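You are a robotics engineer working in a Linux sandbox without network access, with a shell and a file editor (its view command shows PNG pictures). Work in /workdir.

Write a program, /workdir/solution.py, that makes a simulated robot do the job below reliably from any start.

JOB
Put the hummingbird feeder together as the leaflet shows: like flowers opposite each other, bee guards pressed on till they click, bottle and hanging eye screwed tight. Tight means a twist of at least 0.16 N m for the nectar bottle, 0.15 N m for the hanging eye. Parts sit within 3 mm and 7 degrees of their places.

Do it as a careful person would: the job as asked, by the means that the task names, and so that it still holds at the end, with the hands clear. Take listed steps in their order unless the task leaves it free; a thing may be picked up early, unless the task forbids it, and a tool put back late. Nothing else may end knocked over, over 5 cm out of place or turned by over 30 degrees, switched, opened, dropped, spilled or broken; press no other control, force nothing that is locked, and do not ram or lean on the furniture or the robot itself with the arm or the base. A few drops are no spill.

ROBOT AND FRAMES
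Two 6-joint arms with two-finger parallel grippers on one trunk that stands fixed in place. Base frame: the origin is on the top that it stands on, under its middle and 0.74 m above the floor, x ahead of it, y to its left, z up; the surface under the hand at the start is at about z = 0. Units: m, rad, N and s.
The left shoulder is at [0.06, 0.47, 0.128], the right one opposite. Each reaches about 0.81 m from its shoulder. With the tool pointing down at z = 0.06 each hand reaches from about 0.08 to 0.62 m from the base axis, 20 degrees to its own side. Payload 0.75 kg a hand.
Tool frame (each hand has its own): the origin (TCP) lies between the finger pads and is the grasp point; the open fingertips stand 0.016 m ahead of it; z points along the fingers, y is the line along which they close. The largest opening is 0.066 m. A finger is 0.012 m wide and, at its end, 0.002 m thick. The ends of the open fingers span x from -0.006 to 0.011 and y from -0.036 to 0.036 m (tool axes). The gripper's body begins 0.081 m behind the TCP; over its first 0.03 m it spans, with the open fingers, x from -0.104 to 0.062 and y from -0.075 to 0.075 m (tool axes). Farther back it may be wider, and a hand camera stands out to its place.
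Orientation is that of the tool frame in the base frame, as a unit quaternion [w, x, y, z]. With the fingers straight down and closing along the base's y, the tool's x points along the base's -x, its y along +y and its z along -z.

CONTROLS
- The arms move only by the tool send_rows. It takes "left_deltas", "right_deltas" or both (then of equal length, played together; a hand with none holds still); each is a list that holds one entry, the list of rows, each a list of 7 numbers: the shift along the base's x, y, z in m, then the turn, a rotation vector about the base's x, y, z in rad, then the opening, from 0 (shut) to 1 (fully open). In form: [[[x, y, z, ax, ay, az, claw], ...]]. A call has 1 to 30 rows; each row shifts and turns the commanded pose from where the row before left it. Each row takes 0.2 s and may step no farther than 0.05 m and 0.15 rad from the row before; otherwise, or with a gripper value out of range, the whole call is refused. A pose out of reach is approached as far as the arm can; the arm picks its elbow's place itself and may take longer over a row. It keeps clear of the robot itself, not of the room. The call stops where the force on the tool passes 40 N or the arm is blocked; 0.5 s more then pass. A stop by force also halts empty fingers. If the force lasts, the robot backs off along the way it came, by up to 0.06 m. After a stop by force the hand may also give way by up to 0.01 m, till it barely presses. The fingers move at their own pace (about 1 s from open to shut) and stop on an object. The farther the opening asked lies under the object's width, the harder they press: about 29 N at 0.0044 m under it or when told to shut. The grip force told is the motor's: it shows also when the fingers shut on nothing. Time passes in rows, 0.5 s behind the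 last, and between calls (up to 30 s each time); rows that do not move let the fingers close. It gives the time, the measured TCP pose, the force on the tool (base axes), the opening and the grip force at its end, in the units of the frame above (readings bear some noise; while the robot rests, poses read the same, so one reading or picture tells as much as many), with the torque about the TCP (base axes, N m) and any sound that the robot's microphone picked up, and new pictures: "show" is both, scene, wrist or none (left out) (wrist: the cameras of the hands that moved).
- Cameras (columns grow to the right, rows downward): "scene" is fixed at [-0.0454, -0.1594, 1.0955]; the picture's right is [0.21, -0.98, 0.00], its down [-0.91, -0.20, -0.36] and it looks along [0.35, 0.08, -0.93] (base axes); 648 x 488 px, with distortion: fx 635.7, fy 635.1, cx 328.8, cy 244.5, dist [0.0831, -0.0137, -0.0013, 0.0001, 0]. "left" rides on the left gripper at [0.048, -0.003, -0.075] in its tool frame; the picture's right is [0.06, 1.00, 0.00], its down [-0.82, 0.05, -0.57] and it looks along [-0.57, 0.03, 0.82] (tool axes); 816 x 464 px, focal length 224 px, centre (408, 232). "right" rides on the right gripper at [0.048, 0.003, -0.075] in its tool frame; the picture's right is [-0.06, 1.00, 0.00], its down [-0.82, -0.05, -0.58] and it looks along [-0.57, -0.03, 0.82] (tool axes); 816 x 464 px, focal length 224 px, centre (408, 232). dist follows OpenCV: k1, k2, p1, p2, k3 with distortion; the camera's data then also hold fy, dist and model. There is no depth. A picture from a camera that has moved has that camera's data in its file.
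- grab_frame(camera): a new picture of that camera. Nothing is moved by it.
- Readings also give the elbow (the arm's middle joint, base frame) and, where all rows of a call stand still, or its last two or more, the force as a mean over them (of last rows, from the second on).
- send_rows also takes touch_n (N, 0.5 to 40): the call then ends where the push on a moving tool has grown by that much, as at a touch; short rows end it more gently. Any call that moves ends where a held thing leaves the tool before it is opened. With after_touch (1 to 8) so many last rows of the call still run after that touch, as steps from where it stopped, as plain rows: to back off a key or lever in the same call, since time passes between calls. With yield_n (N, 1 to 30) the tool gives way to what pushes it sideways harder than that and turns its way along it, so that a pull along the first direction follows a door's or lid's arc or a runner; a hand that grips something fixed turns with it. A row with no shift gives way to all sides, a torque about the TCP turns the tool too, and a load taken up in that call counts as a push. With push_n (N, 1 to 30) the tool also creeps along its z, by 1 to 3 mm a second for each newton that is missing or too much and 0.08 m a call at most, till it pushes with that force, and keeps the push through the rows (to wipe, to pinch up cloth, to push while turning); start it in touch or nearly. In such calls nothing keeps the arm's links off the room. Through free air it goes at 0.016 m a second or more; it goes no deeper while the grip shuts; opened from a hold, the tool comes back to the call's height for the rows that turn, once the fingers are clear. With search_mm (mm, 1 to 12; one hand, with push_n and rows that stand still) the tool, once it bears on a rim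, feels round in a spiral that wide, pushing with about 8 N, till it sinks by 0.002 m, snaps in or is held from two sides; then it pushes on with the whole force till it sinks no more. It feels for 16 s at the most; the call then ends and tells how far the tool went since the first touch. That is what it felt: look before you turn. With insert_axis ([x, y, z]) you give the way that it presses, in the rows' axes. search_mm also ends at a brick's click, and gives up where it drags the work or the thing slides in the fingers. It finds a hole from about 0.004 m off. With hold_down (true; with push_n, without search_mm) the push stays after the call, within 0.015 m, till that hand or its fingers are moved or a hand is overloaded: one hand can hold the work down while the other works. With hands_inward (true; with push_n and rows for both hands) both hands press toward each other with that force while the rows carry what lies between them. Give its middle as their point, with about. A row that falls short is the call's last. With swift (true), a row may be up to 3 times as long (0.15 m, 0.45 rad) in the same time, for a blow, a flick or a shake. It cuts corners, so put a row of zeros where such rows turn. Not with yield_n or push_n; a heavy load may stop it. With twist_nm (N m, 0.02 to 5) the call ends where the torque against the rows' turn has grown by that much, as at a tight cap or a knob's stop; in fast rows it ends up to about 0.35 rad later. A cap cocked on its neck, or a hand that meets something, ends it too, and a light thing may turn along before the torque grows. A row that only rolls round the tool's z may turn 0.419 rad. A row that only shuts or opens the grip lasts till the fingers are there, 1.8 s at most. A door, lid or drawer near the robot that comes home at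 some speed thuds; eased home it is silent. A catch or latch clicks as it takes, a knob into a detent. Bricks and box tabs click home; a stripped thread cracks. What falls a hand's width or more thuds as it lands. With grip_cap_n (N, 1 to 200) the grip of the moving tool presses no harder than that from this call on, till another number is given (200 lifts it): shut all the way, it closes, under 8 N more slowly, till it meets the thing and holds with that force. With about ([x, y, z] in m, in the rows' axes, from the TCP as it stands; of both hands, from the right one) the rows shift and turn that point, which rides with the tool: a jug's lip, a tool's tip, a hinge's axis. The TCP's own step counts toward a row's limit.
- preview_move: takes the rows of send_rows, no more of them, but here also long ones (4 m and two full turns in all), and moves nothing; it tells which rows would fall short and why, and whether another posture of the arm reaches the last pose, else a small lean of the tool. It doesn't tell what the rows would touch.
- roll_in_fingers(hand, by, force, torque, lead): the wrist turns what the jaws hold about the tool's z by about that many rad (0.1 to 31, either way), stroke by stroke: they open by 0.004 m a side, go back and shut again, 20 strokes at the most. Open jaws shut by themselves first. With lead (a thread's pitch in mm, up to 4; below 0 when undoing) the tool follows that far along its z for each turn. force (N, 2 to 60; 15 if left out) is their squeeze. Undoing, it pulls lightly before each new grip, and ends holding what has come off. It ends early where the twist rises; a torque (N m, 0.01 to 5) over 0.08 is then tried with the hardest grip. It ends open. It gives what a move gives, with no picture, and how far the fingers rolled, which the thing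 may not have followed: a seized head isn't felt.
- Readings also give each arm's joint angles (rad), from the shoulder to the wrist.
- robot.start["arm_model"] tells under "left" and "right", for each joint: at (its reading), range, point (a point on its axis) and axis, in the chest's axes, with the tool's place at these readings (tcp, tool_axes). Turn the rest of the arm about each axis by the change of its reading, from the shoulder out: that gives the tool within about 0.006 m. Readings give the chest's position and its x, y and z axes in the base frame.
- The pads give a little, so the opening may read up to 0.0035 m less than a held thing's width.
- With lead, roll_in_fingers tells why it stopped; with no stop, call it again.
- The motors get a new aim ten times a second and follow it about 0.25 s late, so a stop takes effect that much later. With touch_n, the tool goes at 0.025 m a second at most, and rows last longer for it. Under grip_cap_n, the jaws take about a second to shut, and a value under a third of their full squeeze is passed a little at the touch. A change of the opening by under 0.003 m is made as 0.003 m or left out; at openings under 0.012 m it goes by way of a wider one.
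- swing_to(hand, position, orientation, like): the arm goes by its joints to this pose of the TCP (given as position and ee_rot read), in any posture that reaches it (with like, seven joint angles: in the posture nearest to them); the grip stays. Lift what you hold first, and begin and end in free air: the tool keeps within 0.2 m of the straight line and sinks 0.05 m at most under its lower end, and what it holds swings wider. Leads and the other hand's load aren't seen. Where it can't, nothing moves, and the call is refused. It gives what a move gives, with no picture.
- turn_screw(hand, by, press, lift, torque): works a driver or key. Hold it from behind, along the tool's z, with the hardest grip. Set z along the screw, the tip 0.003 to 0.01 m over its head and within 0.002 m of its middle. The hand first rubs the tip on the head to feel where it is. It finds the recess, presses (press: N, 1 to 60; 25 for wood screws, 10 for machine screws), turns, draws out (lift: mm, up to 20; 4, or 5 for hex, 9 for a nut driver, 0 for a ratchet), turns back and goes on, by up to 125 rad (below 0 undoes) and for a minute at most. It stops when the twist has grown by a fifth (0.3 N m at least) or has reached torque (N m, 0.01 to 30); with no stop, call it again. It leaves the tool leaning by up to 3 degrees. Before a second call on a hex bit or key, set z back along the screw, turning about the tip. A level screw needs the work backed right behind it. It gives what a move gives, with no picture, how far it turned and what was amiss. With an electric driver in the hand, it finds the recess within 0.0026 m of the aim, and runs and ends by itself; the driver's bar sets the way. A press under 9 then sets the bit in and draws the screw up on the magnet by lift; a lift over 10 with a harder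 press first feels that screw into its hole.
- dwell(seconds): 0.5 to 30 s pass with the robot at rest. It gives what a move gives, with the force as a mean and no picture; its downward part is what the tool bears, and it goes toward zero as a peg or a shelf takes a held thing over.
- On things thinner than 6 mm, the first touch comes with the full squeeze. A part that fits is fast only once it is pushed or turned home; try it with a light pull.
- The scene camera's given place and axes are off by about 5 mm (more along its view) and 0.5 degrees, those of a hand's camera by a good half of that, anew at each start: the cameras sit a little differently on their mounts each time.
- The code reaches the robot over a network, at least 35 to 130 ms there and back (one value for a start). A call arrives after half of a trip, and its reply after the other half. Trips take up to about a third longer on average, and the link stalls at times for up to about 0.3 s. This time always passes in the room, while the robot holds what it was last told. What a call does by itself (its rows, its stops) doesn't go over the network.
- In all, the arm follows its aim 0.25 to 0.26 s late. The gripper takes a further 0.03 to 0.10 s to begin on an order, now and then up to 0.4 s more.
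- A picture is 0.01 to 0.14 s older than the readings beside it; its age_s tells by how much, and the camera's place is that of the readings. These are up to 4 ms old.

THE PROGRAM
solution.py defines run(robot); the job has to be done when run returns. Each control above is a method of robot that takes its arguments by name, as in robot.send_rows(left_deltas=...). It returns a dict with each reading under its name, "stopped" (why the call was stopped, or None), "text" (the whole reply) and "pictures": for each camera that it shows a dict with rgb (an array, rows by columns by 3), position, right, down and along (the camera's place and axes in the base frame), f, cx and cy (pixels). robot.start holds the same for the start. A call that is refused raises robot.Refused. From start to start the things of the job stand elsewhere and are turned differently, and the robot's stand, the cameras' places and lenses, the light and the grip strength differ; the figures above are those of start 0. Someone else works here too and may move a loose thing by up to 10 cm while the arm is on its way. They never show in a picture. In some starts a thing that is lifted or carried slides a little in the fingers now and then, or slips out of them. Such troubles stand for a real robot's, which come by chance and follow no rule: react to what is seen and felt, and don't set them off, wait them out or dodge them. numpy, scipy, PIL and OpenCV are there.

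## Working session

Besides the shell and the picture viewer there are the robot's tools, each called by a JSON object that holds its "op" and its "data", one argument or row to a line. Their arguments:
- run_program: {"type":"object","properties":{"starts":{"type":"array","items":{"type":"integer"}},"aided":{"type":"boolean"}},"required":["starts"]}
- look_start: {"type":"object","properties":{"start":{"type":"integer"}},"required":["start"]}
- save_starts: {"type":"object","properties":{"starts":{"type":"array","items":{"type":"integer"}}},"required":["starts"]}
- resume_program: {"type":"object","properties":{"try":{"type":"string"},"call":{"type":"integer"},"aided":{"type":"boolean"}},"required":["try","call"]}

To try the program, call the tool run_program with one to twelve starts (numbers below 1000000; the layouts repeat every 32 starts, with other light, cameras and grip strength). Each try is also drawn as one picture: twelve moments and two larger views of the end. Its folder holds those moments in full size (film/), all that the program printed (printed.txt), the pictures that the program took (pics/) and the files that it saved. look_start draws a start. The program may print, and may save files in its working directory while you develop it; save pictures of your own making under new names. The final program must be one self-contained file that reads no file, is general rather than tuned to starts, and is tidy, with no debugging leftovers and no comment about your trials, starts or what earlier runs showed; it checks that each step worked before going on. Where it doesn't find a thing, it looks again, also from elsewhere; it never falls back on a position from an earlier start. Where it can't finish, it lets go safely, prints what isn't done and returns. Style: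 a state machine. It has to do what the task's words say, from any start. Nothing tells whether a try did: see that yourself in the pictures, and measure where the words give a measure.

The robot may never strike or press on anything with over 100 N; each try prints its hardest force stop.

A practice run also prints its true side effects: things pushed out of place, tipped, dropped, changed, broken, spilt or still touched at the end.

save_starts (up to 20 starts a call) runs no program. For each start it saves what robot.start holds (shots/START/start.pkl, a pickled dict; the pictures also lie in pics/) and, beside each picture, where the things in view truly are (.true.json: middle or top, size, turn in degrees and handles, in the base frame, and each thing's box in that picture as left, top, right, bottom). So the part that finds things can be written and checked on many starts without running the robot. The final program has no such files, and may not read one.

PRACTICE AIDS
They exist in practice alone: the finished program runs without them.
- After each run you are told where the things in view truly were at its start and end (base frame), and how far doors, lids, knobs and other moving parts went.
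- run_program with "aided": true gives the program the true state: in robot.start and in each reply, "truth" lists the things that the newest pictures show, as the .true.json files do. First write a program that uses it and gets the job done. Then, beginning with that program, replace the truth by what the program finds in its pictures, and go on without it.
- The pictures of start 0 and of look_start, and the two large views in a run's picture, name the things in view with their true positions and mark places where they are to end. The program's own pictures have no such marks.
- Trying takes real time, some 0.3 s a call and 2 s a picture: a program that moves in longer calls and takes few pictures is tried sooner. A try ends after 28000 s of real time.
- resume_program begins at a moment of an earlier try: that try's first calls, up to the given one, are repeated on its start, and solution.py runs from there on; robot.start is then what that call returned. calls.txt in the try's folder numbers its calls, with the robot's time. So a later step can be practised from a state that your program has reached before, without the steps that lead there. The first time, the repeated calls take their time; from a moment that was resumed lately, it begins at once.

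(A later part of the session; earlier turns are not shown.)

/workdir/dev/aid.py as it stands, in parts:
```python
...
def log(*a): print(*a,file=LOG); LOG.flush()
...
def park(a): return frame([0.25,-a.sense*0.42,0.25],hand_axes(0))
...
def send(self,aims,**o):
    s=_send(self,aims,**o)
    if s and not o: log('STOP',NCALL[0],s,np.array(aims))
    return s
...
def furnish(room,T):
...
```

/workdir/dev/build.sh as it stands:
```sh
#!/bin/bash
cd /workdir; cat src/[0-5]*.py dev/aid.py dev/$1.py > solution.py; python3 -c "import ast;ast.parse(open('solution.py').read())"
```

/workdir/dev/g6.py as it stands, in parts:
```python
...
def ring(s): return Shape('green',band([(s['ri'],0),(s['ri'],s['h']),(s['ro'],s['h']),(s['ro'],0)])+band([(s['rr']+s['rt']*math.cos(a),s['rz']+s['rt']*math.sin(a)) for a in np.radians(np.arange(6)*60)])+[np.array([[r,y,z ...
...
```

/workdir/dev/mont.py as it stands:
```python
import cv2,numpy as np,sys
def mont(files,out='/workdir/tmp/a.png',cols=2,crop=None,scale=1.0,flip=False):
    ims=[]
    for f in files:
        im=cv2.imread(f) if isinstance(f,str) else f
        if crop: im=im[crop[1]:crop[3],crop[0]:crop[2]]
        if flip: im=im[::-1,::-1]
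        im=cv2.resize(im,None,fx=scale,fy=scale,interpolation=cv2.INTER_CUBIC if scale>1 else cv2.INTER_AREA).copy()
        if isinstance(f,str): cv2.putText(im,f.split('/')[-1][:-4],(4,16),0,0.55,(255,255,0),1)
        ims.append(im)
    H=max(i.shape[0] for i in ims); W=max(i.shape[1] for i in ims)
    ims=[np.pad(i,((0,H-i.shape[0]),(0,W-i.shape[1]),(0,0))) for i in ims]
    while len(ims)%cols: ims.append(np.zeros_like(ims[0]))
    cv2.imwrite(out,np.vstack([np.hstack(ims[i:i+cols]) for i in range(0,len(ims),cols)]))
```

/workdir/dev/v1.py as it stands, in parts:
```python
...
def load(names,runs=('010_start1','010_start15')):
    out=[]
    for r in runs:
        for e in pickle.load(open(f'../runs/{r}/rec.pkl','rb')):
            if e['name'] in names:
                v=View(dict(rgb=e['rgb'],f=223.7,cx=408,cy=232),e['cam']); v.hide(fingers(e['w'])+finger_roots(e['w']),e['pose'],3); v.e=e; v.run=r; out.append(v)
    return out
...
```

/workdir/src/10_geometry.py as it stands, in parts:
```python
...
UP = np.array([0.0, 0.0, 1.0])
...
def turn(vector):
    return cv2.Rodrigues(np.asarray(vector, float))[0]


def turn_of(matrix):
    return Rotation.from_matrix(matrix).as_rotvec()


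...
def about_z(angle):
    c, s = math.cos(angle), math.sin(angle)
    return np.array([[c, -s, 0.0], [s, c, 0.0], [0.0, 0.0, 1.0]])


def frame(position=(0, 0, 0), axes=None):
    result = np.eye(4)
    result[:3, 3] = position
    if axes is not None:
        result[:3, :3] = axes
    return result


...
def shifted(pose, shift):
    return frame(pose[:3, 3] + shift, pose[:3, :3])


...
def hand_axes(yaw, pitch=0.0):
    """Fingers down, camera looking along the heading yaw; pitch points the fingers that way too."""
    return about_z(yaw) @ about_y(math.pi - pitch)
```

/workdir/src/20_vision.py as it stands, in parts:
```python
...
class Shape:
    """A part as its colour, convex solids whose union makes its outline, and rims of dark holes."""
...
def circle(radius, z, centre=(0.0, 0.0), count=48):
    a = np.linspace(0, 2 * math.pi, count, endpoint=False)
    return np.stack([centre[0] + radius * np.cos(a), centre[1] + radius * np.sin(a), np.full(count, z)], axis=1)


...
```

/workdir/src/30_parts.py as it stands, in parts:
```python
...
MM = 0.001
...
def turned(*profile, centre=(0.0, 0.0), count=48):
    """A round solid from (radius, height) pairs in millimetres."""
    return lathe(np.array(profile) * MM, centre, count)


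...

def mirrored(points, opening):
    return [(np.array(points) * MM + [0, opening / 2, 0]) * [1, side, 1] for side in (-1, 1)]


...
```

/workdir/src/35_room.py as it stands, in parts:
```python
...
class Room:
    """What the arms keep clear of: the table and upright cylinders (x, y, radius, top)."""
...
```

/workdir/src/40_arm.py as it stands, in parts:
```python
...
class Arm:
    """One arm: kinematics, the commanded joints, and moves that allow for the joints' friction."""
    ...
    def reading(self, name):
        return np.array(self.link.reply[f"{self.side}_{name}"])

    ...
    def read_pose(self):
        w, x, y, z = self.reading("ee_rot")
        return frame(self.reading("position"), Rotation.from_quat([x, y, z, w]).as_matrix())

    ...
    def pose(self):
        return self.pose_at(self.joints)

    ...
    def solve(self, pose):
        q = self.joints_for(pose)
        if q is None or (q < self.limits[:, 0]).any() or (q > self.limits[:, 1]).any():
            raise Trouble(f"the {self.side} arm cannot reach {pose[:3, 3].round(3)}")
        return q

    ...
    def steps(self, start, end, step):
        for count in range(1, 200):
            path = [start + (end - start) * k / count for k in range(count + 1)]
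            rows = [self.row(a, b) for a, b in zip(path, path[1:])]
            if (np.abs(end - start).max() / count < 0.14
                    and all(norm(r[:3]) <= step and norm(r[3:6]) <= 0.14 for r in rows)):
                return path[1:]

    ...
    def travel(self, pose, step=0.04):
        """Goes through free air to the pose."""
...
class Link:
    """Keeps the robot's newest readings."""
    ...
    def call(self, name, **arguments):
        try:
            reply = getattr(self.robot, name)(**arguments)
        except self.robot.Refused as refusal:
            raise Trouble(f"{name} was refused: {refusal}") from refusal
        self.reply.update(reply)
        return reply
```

View /workdir/tmp/a.png

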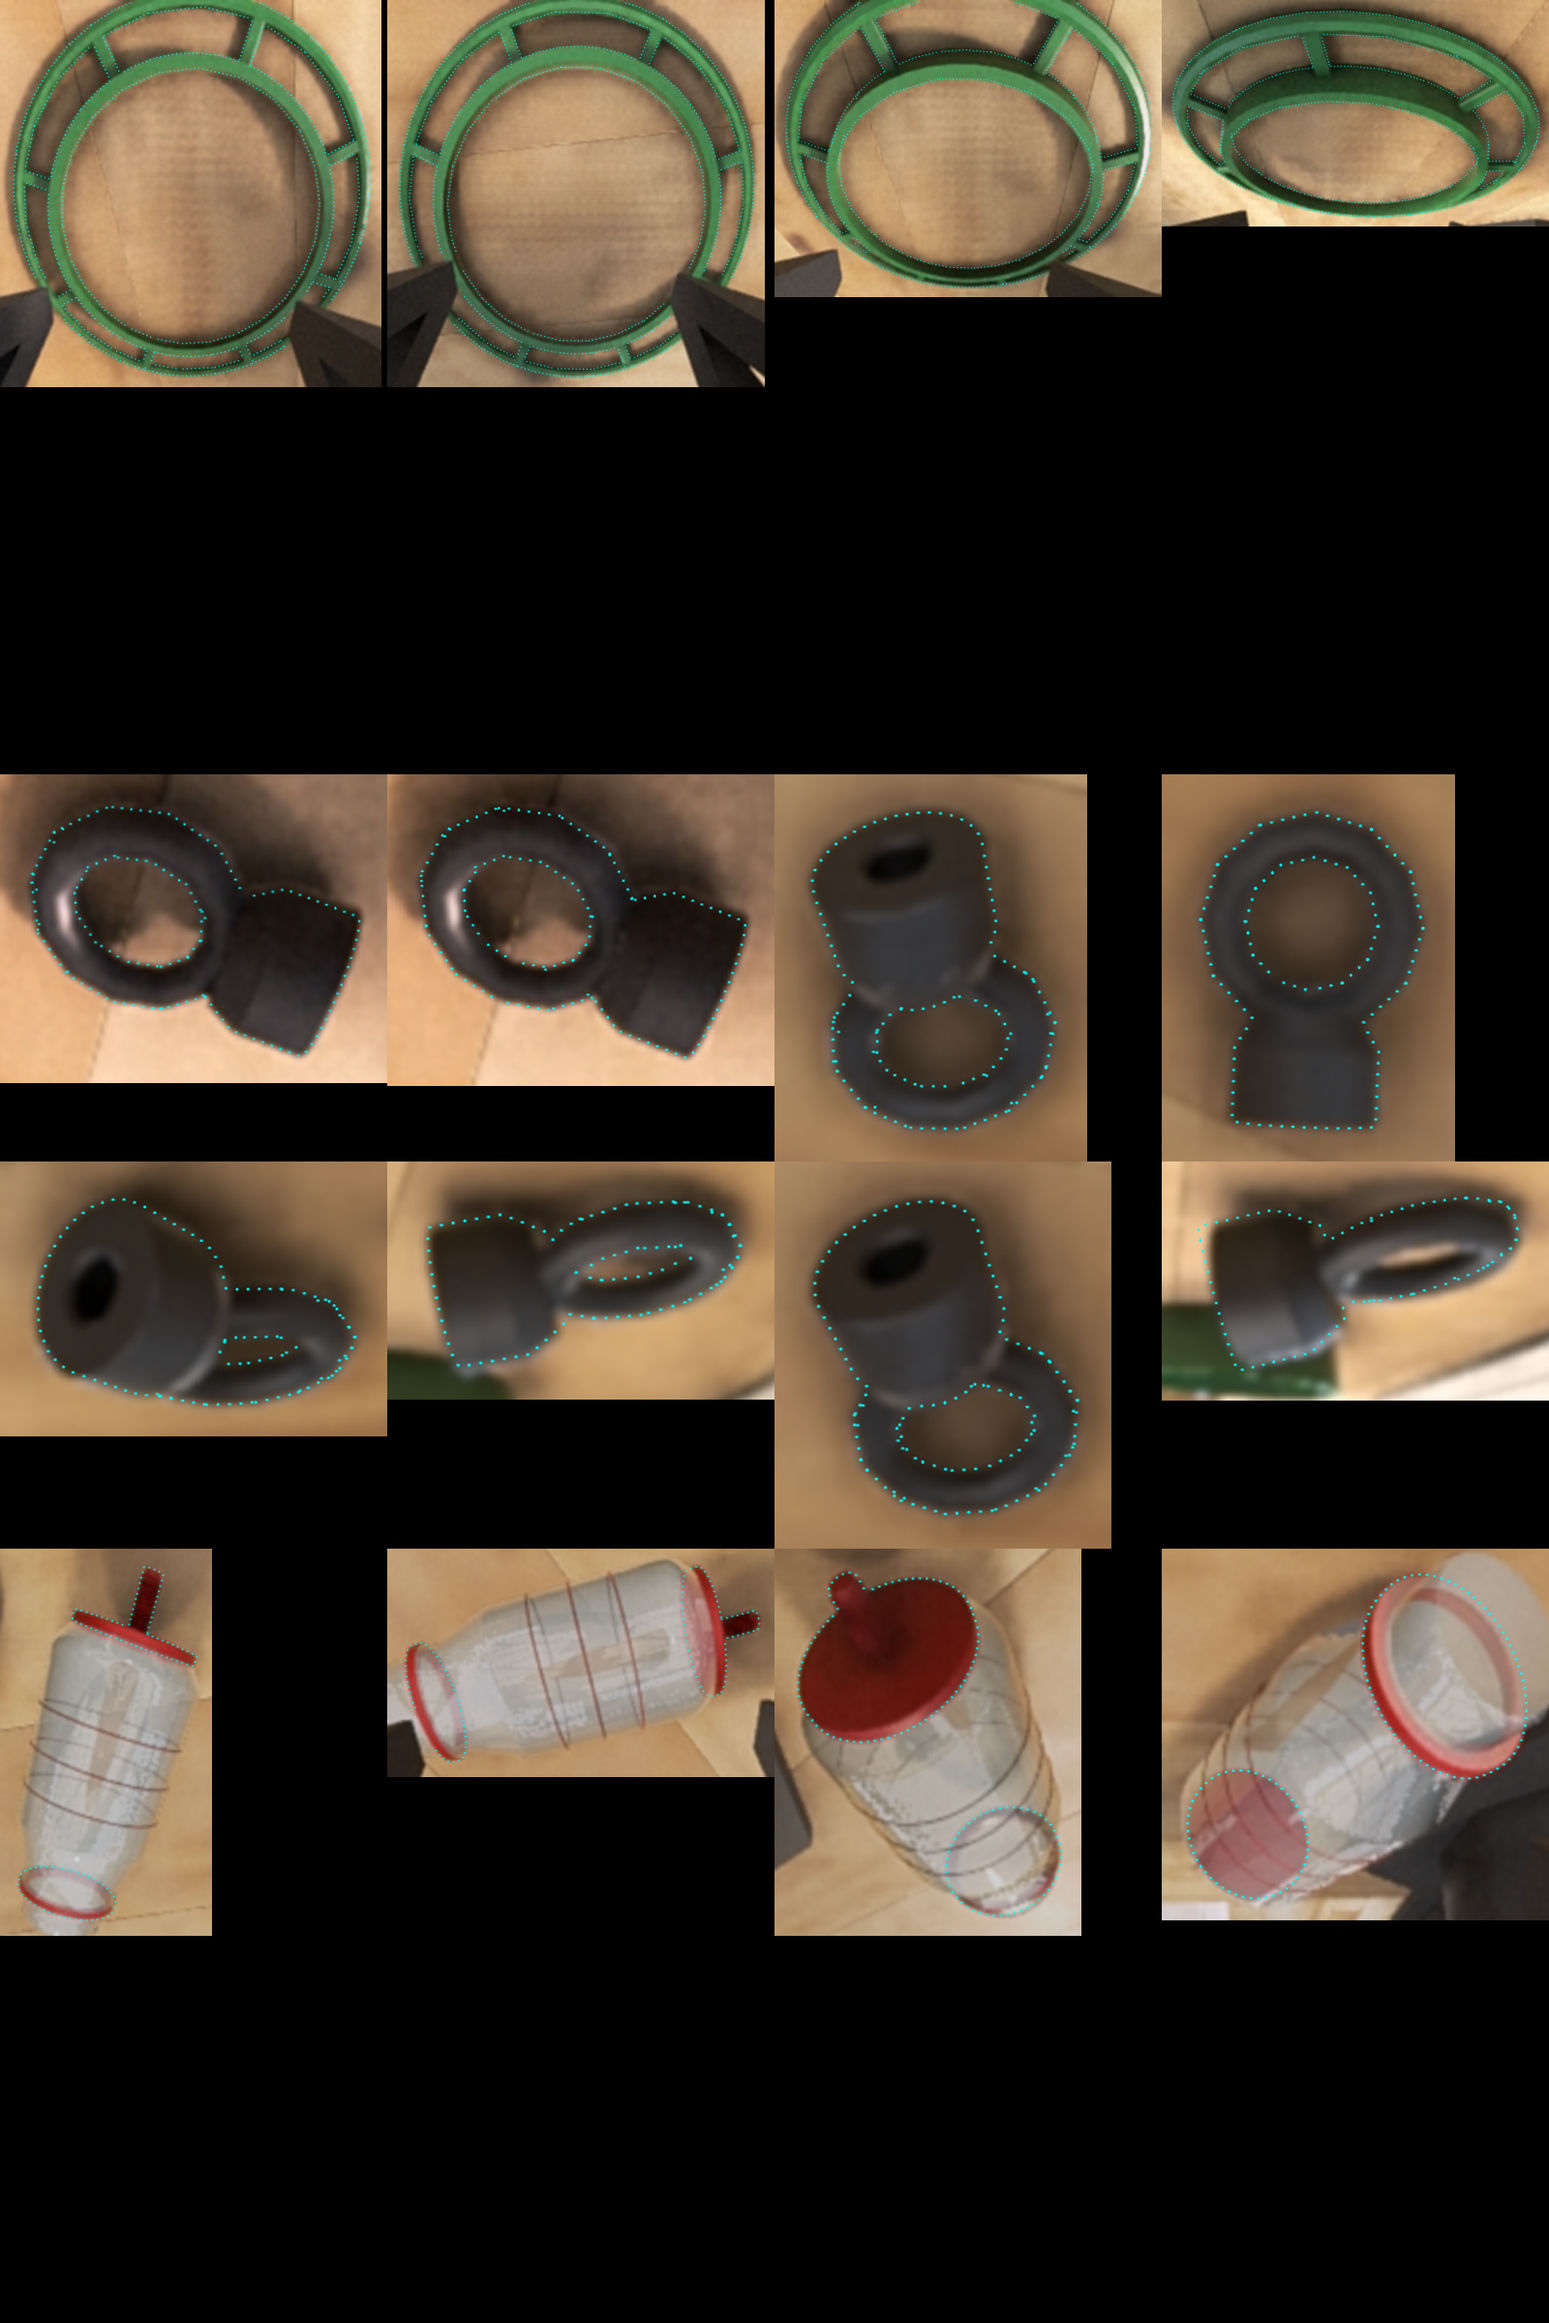

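```bash
cd /workdir; python3 - <<'EOF'
s=open('src/30_parts.py').read()
s=s.replace('''

def mirrored''','''

def hoop(profile, count, corners=3):
    """A ring with this cross-section, (radius, height) pairs in millimetres, as convex pieces."""
    return [np.array([[r * math.cos(a), r * math.sin(a), z] for r, z in profile
                      for a in np.linspace(k, k + 1, corners) * 2 * math.pi / count]) * MM for k in range(count)]


def tube(radius, z, thickness):
    return circle(thickness, 0, (radius, z), 8)[:, :2]


PETALS = circle(0.01155, 0, count=5)
FLOWERS = {colour: Shape(colour, [turned((6.85, 5.7), (6.85, 11.6), centre=p, count=14) for p in PETALS]
                         + [turned((10.5, 5.7), (10.5, 12), count=20)], [circle(0.00485, 0.012, count=16)])
           for colour in ("pink", "white")}
GUARD = Shape("yellow", [turned((7.85, 0), (7.85, 10.9), (4.2, 14.5), count=24)])
MOAT = Shape("green", [turned((23.4, 0), (27.7, 17.2))], [circle(0.0045, 0.011, count=16)])
SPOKE = np.array([[r, y, z] for r in (78, 97) for y in (-2.6, 2.6) for z in (0.8, 4)]) * MM
RING = Shape("green", hoop([(74.3, 0), (74.3, 11.7), (78.2, 11.7), (78.2, 0)], 24) + hoop(tube(97.4, 2.6, 2.5), 24)
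             + [SPOKE @ about_z(k * math.pi / 4).T for k in range(8)])
EYE_RING_HEIGHT = 0.0307
EYE = Shape("black", [turned((11.4, -0.2), (11.4, 11.5), (7.5, 17.5), count=24)]
            + [piece[:, [0, 2, 1]] + UP * EYE_RING_HEIGHT for piece in hoop(tube(14, 0, 3.5), 12, 2)])
CAP_TOP, STUD_TOP = 0.122, 0.141
CAP = [turned((23, 119), (23, 122)), turned((3.5, 122), (3.5, 141), count=16)]
BOTTLE = Shape("red", CAP + [turned((22.8, 14.7), (22.8, 17.4))])
GLASS = [turned((18, 0), (18, 18), count=12), turned((21, 18), (21, 28), (29, 48), (29, 112), (24, 119), count=16)]


def mirrored''',1)
open('src/30_parts.py','w').write(s)
EOF
cat > dev/e7.py <<'EOF'

def run(robot):
    link=Link(robot); room=Room(); A={s:Arm(link,room,s) for s in ('left','right')}; furnish(room,robot.start['truth'])
    for a in A.values(): a.travel(park(a))
    a=A['right']; rec=[]
    for r,az,yaw,lean in ((.3,.6,.6,0),(.42,.9,1.9,0),(.5,1.1,.3,0),(.58,1.1,1.1,.3)):
        P=frame([.06+r*math.cos(az),-.47+r*math.sin(az),.09],hand_axes(yaw,lean)); g=a.solve(P)
        a.travel(shifted(P,[0,0,.03]))
        for h,n,mn in ((.012,2,.012),(.012,6,.012),(.025,4,.025)):
            d=g-a.solve(shifted(P,[0,0,h])); way=np.where(abs(d)>1e-3,np.sign(d),1); d=way*np.maximum(abs(d),mn); corr=np.zeros(6); out=[]
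            fw=np.where(way>0,a.lead[1],a.lead[0]); bw=np.where(way>0,a.lead[0],a.lead[1])
            for it in range(6):
                aims=a.steps(a.aim,g-d+bw,.04); aims+=[aims[-1],g-d+fw+corr]+[g-d*(1-k/n)+fw+corr for k in range(1,n+1)]
                lead=a.lead.copy(); a.send(aims); a.lead=lead
                e=a.joints-g; corr-=e*(1 if it==0 else .6); out.append((about_z(-az)@(a.pose[:3,3]-P[:3,3])*1000).round(1)); rec.append((r,h,n,it,e,fw+corr,way))
            log(r,h,n,way,*out); log('   lead',((fw+corr)*1000).round(0),'jsd',(np.std([x[4] for x in rec[-5:]],axis=0)*1000).round(1))
EOF
dev/build.sh e7
```

```text
(no output)
```

{"op": "run_program", "data": {
  "starts": [1,15],
  "aided": true
}}

```text
start 1: the program ran to its end; ended at 165 s after 78 calls; force stops 0; side effects: none; picture: runs/011_start1/film.png
truly, at the start (base frame, m): feeder base middle [0.32, 0.0, 0.028], turned -90.0 degrees; perch ring middle [0.279, 0.307, 0.006], turned 16.0 degrees; white flower middle [0.189, 0.063, 0.006], turned -92.0 degrees; pink flower middle [0.434, -0.003, 0.006], turned -87.0 degrees; white flower middle [0.289, -0.239, 0.006], turned -82.0 degrees; pink flower middle [0.462, -0.368, 0.006], turned 122.0 degrees; ant moat middle [0.391, -0.326, 0.009], turned 92.0 degrees; bee guard middle [0.463, -0.283, 0.007], turned 41.0 degrees; bee guard middle [0.425, -0.055, 0.007], turned -99.0 degrees; bee guard middle [0.164, -0.135, 0.007], turned -56.0 degrees; bee guard middle [0.177, -0.055, 0.007], turned -160.0 degrees; nectar bottle middle [0.155, -0.335, 0.029], turned 155.0 degrees; hanging eye middle [0.346, -0.113, 0.008], turned -90.0 degrees; leaflet middle [0.625, -0.019, 0.133], turned -90.0 degrees; bottle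 holder middle [0.435, -0.19, 0.009], turned -90.0 degrees
truly, at the end (base frame, m): feeder base middle [0.32, 0.0, 0.028], turned -90.0 degrees; perch ring middle [0.279, 0.307, 0.006], turned 16.0 degrees; white flower middle [0.189, 0.063, 0.006], turned -92.0 degrees; pink flower middle [0.434, -0.003, 0.006], turned -87.0 degrees; white flower middle [0.289, -0.239, 0.006], turned -82.0 degrees; pink flower middle [0.462, -0.368, 0.006], turned 122.0 degrees; ant moat middle [0.391, -0.326, 0.009], turned 92.0 degrees; bee guard middle [0.463, -0.283, 0.007], turned 41.0 degrees; bee guard middle [0.425, -0.055, 0.007], turned -99.0 degrees; bee guard middle [0.164, -0.135, 0.007], turned -56.0 degrees; bee guard middle [0.177, -0.055, 0.007], turned -160.0 degrees; nectar bottle middle [0.155, -0.335, 0.029], turned 155.0 degrees; hanging eye middle [0.346, -0.113, 0.008], turned -90.0 degrees; bottle holder middle [0.435, -0.19, 0.009], turned -90.0 degrees; leaflet middle [0.625, -0.019, 0.133], turned -90.0 degrees

start 15: the program ran to its end; ended at 164 s after 78 calls; force stops 0; side effects: none; picture: runs/011_start15/film.png
truly, at the start (base frame, m): feeder base middle [0.299, 0.103, 0.028], turned 7.0 degrees; perch ring middle [0.303, 0.342, 0.006], turned -75.0 degrees; white flower middle [0.296, -0.023, 0.006], turned -50.0 degrees; pink flower middle [0.068, -0.09, 0.006], turned -163.0 degrees; white flower middle [0.318, -0.295, 0.006], turned 169.0 degrees; pink flower middle [0.208, -0.165, 0.006], turned 135.0 degrees; ant moat middle [0.458, -0.022, 0.009], turned 178.0 degrees; bee guard middle [0.241, -0.086, 0.007], turned 99.0 degrees; bee guard middle [0.238, -0.023, 0.007], turned -129.0 degrees;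 bee guard middle [0.321, -0.214, 0.007], turned 165.0 degrees; bee guard middle [0.151, -0.25, 0.007], turned -30.0 degrees; nectar bottle middle [0.318, -0.422, 0.029], turned -12.0 degrees; hanging eye middle [0.473, 0.083, 0.008], turned 114.0 degrees; bottle holder middle [0.435, -0.14, 0.009], turned -90.0 degrees; leaflet middle [0.625, 0.064, 0.133], turned -93.0 degrees
truly, at the end (base frame, m): feeder base middle [0.299, 0.103, 0.028], turned 7.0 degrees; perch ring middle [0.303, 0.342, 0.006], turned -75.0 degrees; white flower middle [0.296, -0.023, 0.006], turned -50.0 degrees; pink flower middle [0.068, -0.09, 0.006], turned -163.0 degrees; white flower middle [0.318, -0.295, 0.006], turned 169.0 degrees; pink flower middle [0.208, -0.165, 0.006], turned 135.0 degrees; ant moat middle [0.458, -0.022, 0.009], turned 178.0 degrees; bee guard middle [0.241, -0.086, 0.007], turned 99.0 degrees; bee guard middle [0.238, -0.023, 0.007], turned -129.0 degrees; bee guard middle [0.321, -0.214, 0.007], turned 165.0 degrees; bee guard middle [0.151, -0.25, 0.007], turned -30.0 degrees; nectar bottle middle [0.318, -0.422, 0.029], turned -12.0 degrees; hanging eye middle [0.473, 0.083, 0.008], turned 114.0 degrees; bottle holder middle [0.435, -0.14, 0.009], turned -90.0 degrees; leaflet middle [0.625, 0.064, 0.133], turned -93.0 degrees
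```

```bash
cd /workdir; for d in $(ls -d runs/* | tail -2); do echo $d; cat $d/log.txt; done
```

```text
runs/011_start1
0.3 0.012 2 [ 1.  1.  1.  1. -1.  1.] [-3.3  2.8 -2.1] [ 0.1 -0.5  1.8] [ 0.1 -0.7  0.9] [0.3 0.9 0.3] [-0.2 -0.2 -1. ] [ 0.7 -0.   0.4]
   lead [10. 25. -4. -9. -6. 14.] jsd [2.5 2.4 2.3 1.6 2.9 1.6]
0.3 0.012 6 [ 1.  1.  1.  1. -1.  1.] [-2.8  2.9 -1.1] [-0.4  0.1  0.2] [-0.2 -0.2 -0.3] [0.3 0.6 0.7] [0.5 0.3 0.3] [ 0.4 -0.1 -0.2]
   lead [  7.  20.   1. -10. -12.  13.] jsd [2.2 1.8 2.5 3.7 2.5 2.4]
0.3 0.025 4 [ 1.  1.  1.  1. -1.  1.] [-2.   3.3 -0.3] [-2.  -0.1  0.7] [-0.8  0.9 -0.1] [1.  0.3 0.1] [ 0.2 -0.8 -0.7] [ 0.3  0.6 -0.6]
   lead [  6.  22.   0. -11. -12.   8.] jsd [3.5 4.3 3.6 3.9 1.5 7.4]
0.42 0.012 2 [ 1.  1.  1.  1. -1.  1.] [-1.4  1.4 -1.1] [-2.3  0.  -3.2] [-0.5  0.8 -1.7] [-0.9  0.  -1.9] [0.9 1.3 0.1] [0.5 1.  0.7]
   lead [  7.  -3.  11. -17. -27.  10.] jsd [1.8 1.  4.  3.8 2.9 3. ]
0.42 0.012 6 [ 1.  1.  1.  1. -1.  1.] [-3.1  2.3 -0.6] [ 0.6  0.4 -0.1] [ 0.4 -0.1 -1. ] [-1.3  1.  -1.4] [-0.5  0.3  0. ] [-0.7  0.1 -1.6]
   lead [  6.   5.   7. -15. -27.  12.] jsd [0.9 1.3 2.3 1.1 2.1 0.5]
0.42 0.025 4 [ 1.  1.  1.  1. -1.  1.] [-3.3  2.6 -1.2] [0.3 0.6 0.5] [0.3 0.1 0.1] [0.6 0.4 0.3] [-1.1 -0.2  0.3] [ 0.9  0.3 -0.6]
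   lead [  6.   6.  12. -15. -30.  11.] jsd [0.9 2.8 3.5 2.  2.4 3.9]
0.5 0.012 2 [ 1.  1.  1.  1. -1.  1.] [-2.5  1.8 -4.3] [-0.5  0.4 -1.4] [ 0.4  0.4 -0.5] [-0.2  0.4 -0.9] [ 0.4 -0.4  1. ] [-0.   0.3 -1.7]
   lead [ -1.  18. -17.   0.  11.  -4.] jsd [1.6 2.8 7.3 3.3 7.5 2.2]
0.5 0.012 6 [ 1.  1.  1.  1. -1.  1.] [-3.   2.4 -5.6] [ 0.6 -0.3 -0.7] [-0.5  0.2 -3.1] [-0.   0.7 -2.1] [0.4 0.3 2.7] [-0.3 -0.4  0.4]
   lead [ -2.  19. -23.   2.  16.  -3.] jsd [1.3 4.  3.3 2.6 2.5 1.7]
0.5 0.025 4 [ 1.  1.  1.  1. -1.  1.] [-3.3  2.3 -7. ] [-0.9 -0.  -1. ] [-0.3 -1.6  0.6] [0.7 0.4 0.8] [ 0.1 -0.4 -0.1] [ 1.3 -0.2 -0.2]
   lead [ -0.  19. -21.   4.  14.   1.] jsd [1.8 4.  7.1 1.7 5.  2.7]
0.58 0.012 2 [ 1.  1.  1.  1. -1.  1.] [ -6.    1.  -12.2] [-0.8 -2.1  0.1] [-0.5  0.6 -1.6] [ 0.9 -0.2  2.1] [ 0.6 -0.1 -2.8] [0.5 0.  0.4]
   lead [  5.  11. -23. -13.  16.   7.] jsd [2.  0.5 6.  2.3 7.7 3.1]
0.58 0.012 6 [ 1.  1.  1.  1. -1.  1.] [ -6.7   0.8 -14.2] [ 0.5 -0.2  2.3] [-0.3 -1.  -0.4] [-0.4  0.9 -2.5] [-0.2 -0.6 -0.4] [ 0.  -0.   1.8]
   lead [  5.  13. -27. -16.  14.  13.] jsd [2.  0.9 5.2 4.  5.3 4.2]
0.58 0.025 4 [ 1.  1.  1.  1. -1.  1.] [ -6.9  -0.6 -10.7] [ 0.3  1.7 -1.1] [0.8 0.3 0.1] [-0.4  0.1  1. ] [-0.1 -0.3 -0.9] [-1.4 -0.2 -0.2]
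   lead [  5.  22. -34. -17.  19.  13.] jsd [1.2 1.4 2.8 2.3 4.3 3.5]
runs/011_start15
0.3 0.012 2 [ 1.  1.  1.  1. -1.  1.] [-2.7  1.9 -1.9] [-0.1  0.7  1.3] [ 0.8 -0.1  0.4] [-0.9  0.  -0.1] [ 0.2 -1.5 -0.5] [-0.2 -0.7  1. ]
   lead [ 16.  23.   9. -15. -23.  26.] jsd [2.8 2.5 3.2 1.2 3.6 5.5]
0.3 0.012 6 [ 1.  1.  1.  1. -1.  1.] [-2.7  1.9 -0.9] [-0.2 -0.6 -0.1] [-0.   1.2  0.2] [ 0.4 -1.1  0.2] [ 0.6 -0.7 -1. ] [-0.5  0.7 -0.4]
   lead [ 15.  20.   9. -17. -21.  22.] jsd [1.6 2.  0.8 3.9 1.6 4.8]
0.3 0.025 4 [ 1.  1.  1.  1. -1.  1.] [-3.   1.7 -0.1] [-0.2 -0.5 -1.1] [ 0.3 -0.2  0.3] [ 0.2 -0.5 -0.1] [ 0.9  0.1 -0.9] [ 0.2 -0.  -0.6]
   lead [ 16.  19.  10. -15. -21.  24.] jsd [2.7 2.  3.3 4.2 4.8 5. ]
0.42 0.012 2 [ 1.  1.  1.  1. -1.  1.] [-1.1 -0.7  0.5] [-2.4 -0.  -4.3] [1.  0.7 0.3] [ 0.   0.3 -2.5] [-0.2 -0.2 -2.5] [-0.8 -1.2 -3.6]
   lead [ 15. -15.  23. -17. -39.  23.] jsd [2.  0.7 6.3 2.9 5.5 3.1]
0.42 0.012 6 [ 1.  1.  1.  1. -1.  1.] [-1.4  0.4 -0.3] [-1.5 -0.4 -4.9] [-0.1  0.6 -2. ] [-0.5  0.2 -2.2] [-0.6  0.4 -1.5] [ 0.  -0.  -0.7]
   lead [ 11. -14.  21. -19. -39.  17.] jsd [1.3 2.7 1.3 2.2 1.  2. ]
0.42 0.025 4 [ 1.  1.  1.  1. -1.  1.] [-2.1 -0.1  0.3] [-0.1  0.3 -0.6] [-0.4  0.4 -0.7] [ 0.5 -0.5  0.6] [-0.6  0.1 -0.3] [-0.5 -0.8  0.6]
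   lead [ 12.   3.  21. -16. -42.  18.] jsd [1.1 2.3 4.4 3.2 5.3 1.6]
0.5 0.012 2 [ 1.  1.  1.  1. -1.  1.] [-4.4 -1.2 -6.3] [ 2.3  0.6 -0.4] [0.8 1.2 0.3] [ 0.6  0.1 -1.7] [ 1.1  0.8 -0.1] [-0.9 -0.1 -4.7]
   lead [  1.  12. -12.   1.   9.   1.] jsd [0.6 2.9 7.7 1.4 5.7 3. ]
0.5 0.012 6 [ 1.  1.  1.  1. -1.  1.] [-2.9  0.4 -9.6] [ 0.1 -0.9  2.1] [-0.2  0.4  0.4] [-0.1  0.7  0.4] [-0.8 -0.2 -1.2] [0.6 0.2 0.2]
   lead [  3.  21. -22.  -4.  14.   1.] jsd [0.9 1.2 2.8 2.3 3.3 1.8]
0.5 0.025 4 [ 1.  1.  1.  1. -1.  1.] [-2.6  0.2 -9.1] [-0.8  0.3  2. ] [-0.2 -1.3 -0.3] [-0.3  0.4 -0.7] [-0.5  0.7  0.2] [ 0.1 -0.4  0.7]
   lead [  3.  24. -26.  -1.  16.   5.] jsd [2.6 3.5 4.1 3.  3.6 3.2]
0.58 0.012 2 [ 1.  1.  1.  1. -1.  1.] [-6.4 -0.2 -9.5] [-0.  -1.5  0.5] [0.6 0.6 0.6] [ 1.1  0.9 -0.1] [ 0.9 -0.7 -0. ] [-0.7 -0.7 -4. ]
   lead [  9.   7. -10. -22.   0.  17.] jsd [2.  2.8 7.8 2.9 7.5 5.3]
0.58 0.012 6 [ 1.  1.  1.  1. -1.  1.] [ -5.2   0.3 -10.6] [-0.7 -1.1 -5.3] [-1.3  0.3 -6. ] [ 0.7 -0.8  3.2] [ 0.2 -0.   0.6] [-1.4  0.3 -1.9]
   lead [  9.   6. -23. -24.   9.  15.] jsd [1.4 2.8 7.1 3.9 5.9 4.3]
0.58 0.025 4 [ 1.  1.  1.  1. -1.  1.] [-5.9 -0.1 -9.4] [ 0.6 -1.5 -0.1] [-0.8  0.7 -2.2] [-0.5  0.4  1.7] [-0.  -0.1  1.4] [ 0.9  0.7 -1. ]
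   lead [  8.  14. -16. -22.   3.  15.] jsd [1.6 2.  6.3 1.9 7.1 1.4]
```

```bash
cd /workdir; cat > dev/e7.py <<'EOF'

def run(robot):
    link=Link(robot); room=Room(); A={s:Arm(link,room,s) for s in ('left','right')}; furnish(room,robot.start['truth'])
    for a in A.values(): a.travel(park(a))
    a=A['right']; rec=[]
    T=((.3,.6,.6,0),(.42,.9,1.9,0),(.42,.9,.9,0),(.42,.9,-.1,0),(.5,1.1,.3,0),(.58,1.1,1.1,.3))
    for k,(r,az,yaw,lean) in enumerate(T+T[:2]+T):
        P=frame([.06+r*math.cos(az),-.47+r*math.sin(az),.12],hand_axes(yaw,lean)); g=a.solve(P)
        if k==8:
            link.call('swing_to',hand='right',position=[.3,-.3,.2],orientation=[0,0,1,0]); a.aim=a.joints; log('swing',a.read_pose[:3,3],a.reading('ee_rot'))
        a.travel(P); out=[]
        for way in (1,-1):
            d=way*np.array([.05,.07,-.07,.06,.07,.06]); a.send(a.steps(a.aim,g-d,.04)+[g-d*(1-i/4) for i in range(5)]); out.append(g-a.joints)
        log(r,yaw-az,'mid',((out[0]+out[1])*500).round(0),'half',((out[0]-out[1])*500).round(0))
EOF
dev/build.sh e7
```

```text
(no output)
```

{"op": "run_program", "data": {
  "starts": [15],
  "aided": true
}}

```text
start 15: the program ran to its end; ended at 88 s after 45 calls; force stops 0; side effects: none; picture: runs/012_start15/film.png
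truly, at the start (base frame, m): feeder base middle [0.299, 0.103, 0.028], turned 7.0 degrees; perch ring middle [0.303, 0.342, 0.006], turned -75.0 degrees; white flower middle [0.296, -0.023, 0.006], turned -50.0 degrees; pink flower middle [0.068, -0.09, 0.006], turned -163.0 degrees; white flower middle [0.318, -0.295, 0.006], turned 169.0 degrees; pink flower middle [0.208, -0.165, 0.006], turned 135.0 degrees; ant moat middle [0.458, -0.022, 0.009], turned 178.0 degrees; bee guard middle [0.241, -0.086, 0.007], turned 99.0 degrees; bee guard middle [0.238, -0.023, 0.007], turned -129.0 degrees; bee guard middle [0.321, -0.214, 0.007], turned 165.0 degrees; bee guard middle [0.151, -0.25, 0.007], turned -30.0 degrees; nectar bottle middle [0.318, -0.422, 0.029], turned -12.0 degrees; hanging eye middle [0.473, 0.083, 0.008], turned 114.0 degrees; bottle holder middle [0.435, -0.14, 0.009], turned -90.0 degrees; leaflet middle [0.625, 0.064, 0.133], turned -93.0 degrees
truly, at the end (base frame, m): feeder base middle [0.299, 0.103, 0.028], turned 7.0 degrees; perch ring middle [0.303, 0.342, 0.006], turned -75.0 degrees; white flower middle [0.296, -0.023, 0.006], turned -50.0 degrees; pink flower middle [0.068, -0.09, 0.006], turned -163.0 degrees; white flower middle [0.318, -0.295, 0.006], turned 169.0 degrees; pink flower middle [0.208, -0.165, 0.006], turned 135.0 degrees; ant moat middle [0.458, -0.022, 0.009], turned 178.0 degrees; bee guard middle [0.241, -0.086, 0.007], turned 99.0 degrees; bee guard middle [0.238, -0.023, 0.007], turned -129.0 degrees; bee guard middle [0.321, -0.214, 0.007], turned 165.0 degrees; bee guard middle [0.151, -0.25, 0.007], turned -30.0 degrees; nectar bottle middle [0.318, -0.422, 0.029], turned -12.0 degrees; hanging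 eye middle [0.473, 0.083, 0.008], turned 114.0 degrees; bottle holder middle [0.435, -0.14, 0.009], turned -90.0 degrees; leaflet middle [0.625, 0.064, 0.133], turned -93.0 degrees
```

```bash
cd /workdir; for d in $(ls -d runs/* | tail -1); do echo $d; cat $d/log.txt; done
```

```text
runs/012_start15
0.3 0.0 mid [ 13.   5.   3. -23. -15.  21.] half [  4.  18. -14.   2.  11.   6.]
0.42 0.9999999999999999 mid [ 10. -16.  15. -21. -33.  14.] half [  0.  21. -11.   5.   5.  -1.]
0.42 0.0 mid [  5.  -1.  -5. -17.  -6.  10.] half [ 4. 19. -6.  2.  4.  3.]
0.42 -1.0 mid [  0.   4. -16.   0.  10.   1.] half [ 2. 18. -7.  2.  6.  3.]
0.5 -0.8 mid [ -0.  -3. -17.  -2.  12.   1.] half [ 4. 21. -7.  2.  5.  8.]
0.58 0.0 mid [  8.  -9. -15. -23.   0.  17.] half [  2.  26. -14.   5.   8.   3.]
0.3 0.0 mid [ 13.   6.   1. -19. -17.  19.] half [ 4. 15. -9.  1.  4.  8.]
0.42 0.9999999999999999 mid [  8. -18.  16. -20. -34.  14.] half [  2.  22. -13.   4.   9.   5.]
swing [ 0.3018 -0.2967  0.1923] [-0.009 -0.005  1.    -0.007]
0.3 0.0 mid [ 14.  17. -13. -14.  -6.   7.] half [ 4. 13. -8.  5.  4.  5.]
0.42 0.9999999999999999 mid [ 13.  -4.  -4. -24. -23.  11.] half [ 2. 20. -9.  4.  4.  1.]
0.42 0.0 mid [  8.  15. -28. -16.   5.   3.] half [  3.  20. -11.   3.   8.   3.]
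0.42 -1.0 mid [ -4.  10. -26.   8.   8. -18.] half [ 1. 19. -9.  5.  7.  1.]
0.5 -0.8 mid [ -1.  10. -41.   3.  21. -12.] half [ 3. 20. -4.  5.  0.  4.]
0.58 0.0 mid [  6.   8. -44. -19.  19.   6.] half [ 3. 20. -5.  4.  4.  2.]
```

```bash
cd /workdir/dev; cat > t.py <<'EOF'
from lib import *
import re
class L: reply=pickle.load(open('../shots/15/start.pkl','rb'))
a=Arm(L,Room(),'right'); print(a.read_pose[:3,3],turn_of(a.read_pose[:3,:3].T@hand_axes(0))*1000, L.reply['right_joint angles'],L.reply['arm_model']['right']['at'])
T=((.3,.6,.6,0),(.42,.9,1.9,0),(.42,.9,.9,0),(.42,.9,-.1,0),(.5,1.1,.3,0),(.58,1.1,1.1,.3)); T=T+T[:2]+T
M=np.array([[float(x) for x in re.findall(r'-?\d+\.',l.split('mid')[1].split('half')[0])] for l in open('../runs/012_start15/log.txt') if 'mid' in l])/1000
Ps=[frame([.06+r*math.cos(az),-.47+r*math.sin(az),.12],hand_axes(yaw,lean)) for r,az,yaw,lean in T]
for sl in (slice(0,8),slice(8,14)):
    def res(x): return np.array([a.solve(frame(P[:3,3]-x[:3],P[:3,:3]@turn(-x[3:6])))-a.solve(P)-m for P,m in zip(Ps[sl],M[sl])])*1000
    s=least_squares(lambda x:res(x).ravel(),np.zeros(6),x_scale=.01); print('true cmd - believed',(s.x*1000).round(1)); print(res(s.x).round(0))
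R=Rotation.from_quat([-.005,1,-.007,-.009]).as_matrix(); print((np.array([.3,-.3,.2])-[.3018,-.2967,.1923])*1000,turn_of(R.T@hand_axes(0))*1000)
EOF
python3 t.py
```

```text
[ 0.3233 -0.1438  0.2235] [-9.9999 -7.9999  2.    ] [0.89, 0.215, 0.0, 1.306, 0.002, 1.634, 0.888] [0.89082, 0.21502, 0.0, 1.30603, 0.00227, 1.6331, 0.88907]
true cmd - believed [  0.2   0.3   2.9 -18.9  -5.2   0.7]
[[-1.  1.  1.  3. 10. -2.]
 [-3.  9.  5.  6.  7. -3.]
 [ 4.  6.  8. -3.  3.  4.]
 [ 3.  9.  7. -6.  5.  3.]
 [ 4. 16.  4. -7.  5.  3.]
 [-1. 13. 17.  0. -1. -2.]
 [-1. -0.  3. -1. 12.  0.]
 [-1. 11.  4.  5.  8. -3.]]
true cmd - believed [ -0.9  -2.2   2.7 -13.5 -12.2   9.9]
[[-1.  1.  4. -0. 10.  2.]
 [-3. 11.  4.  6. 12. -6.]
 [-0.  2. 12.  2.  6. -1.]
 [ 4. 11.  5. -5. 10.  7.]
 [ 2. 15.  8. -4.  5.  3.]
 [-1. 13. 14.  3.  2. -5.]]
[-1.8 -3.3  7.7] [-13.9993 -17.9991   9.9995]
```

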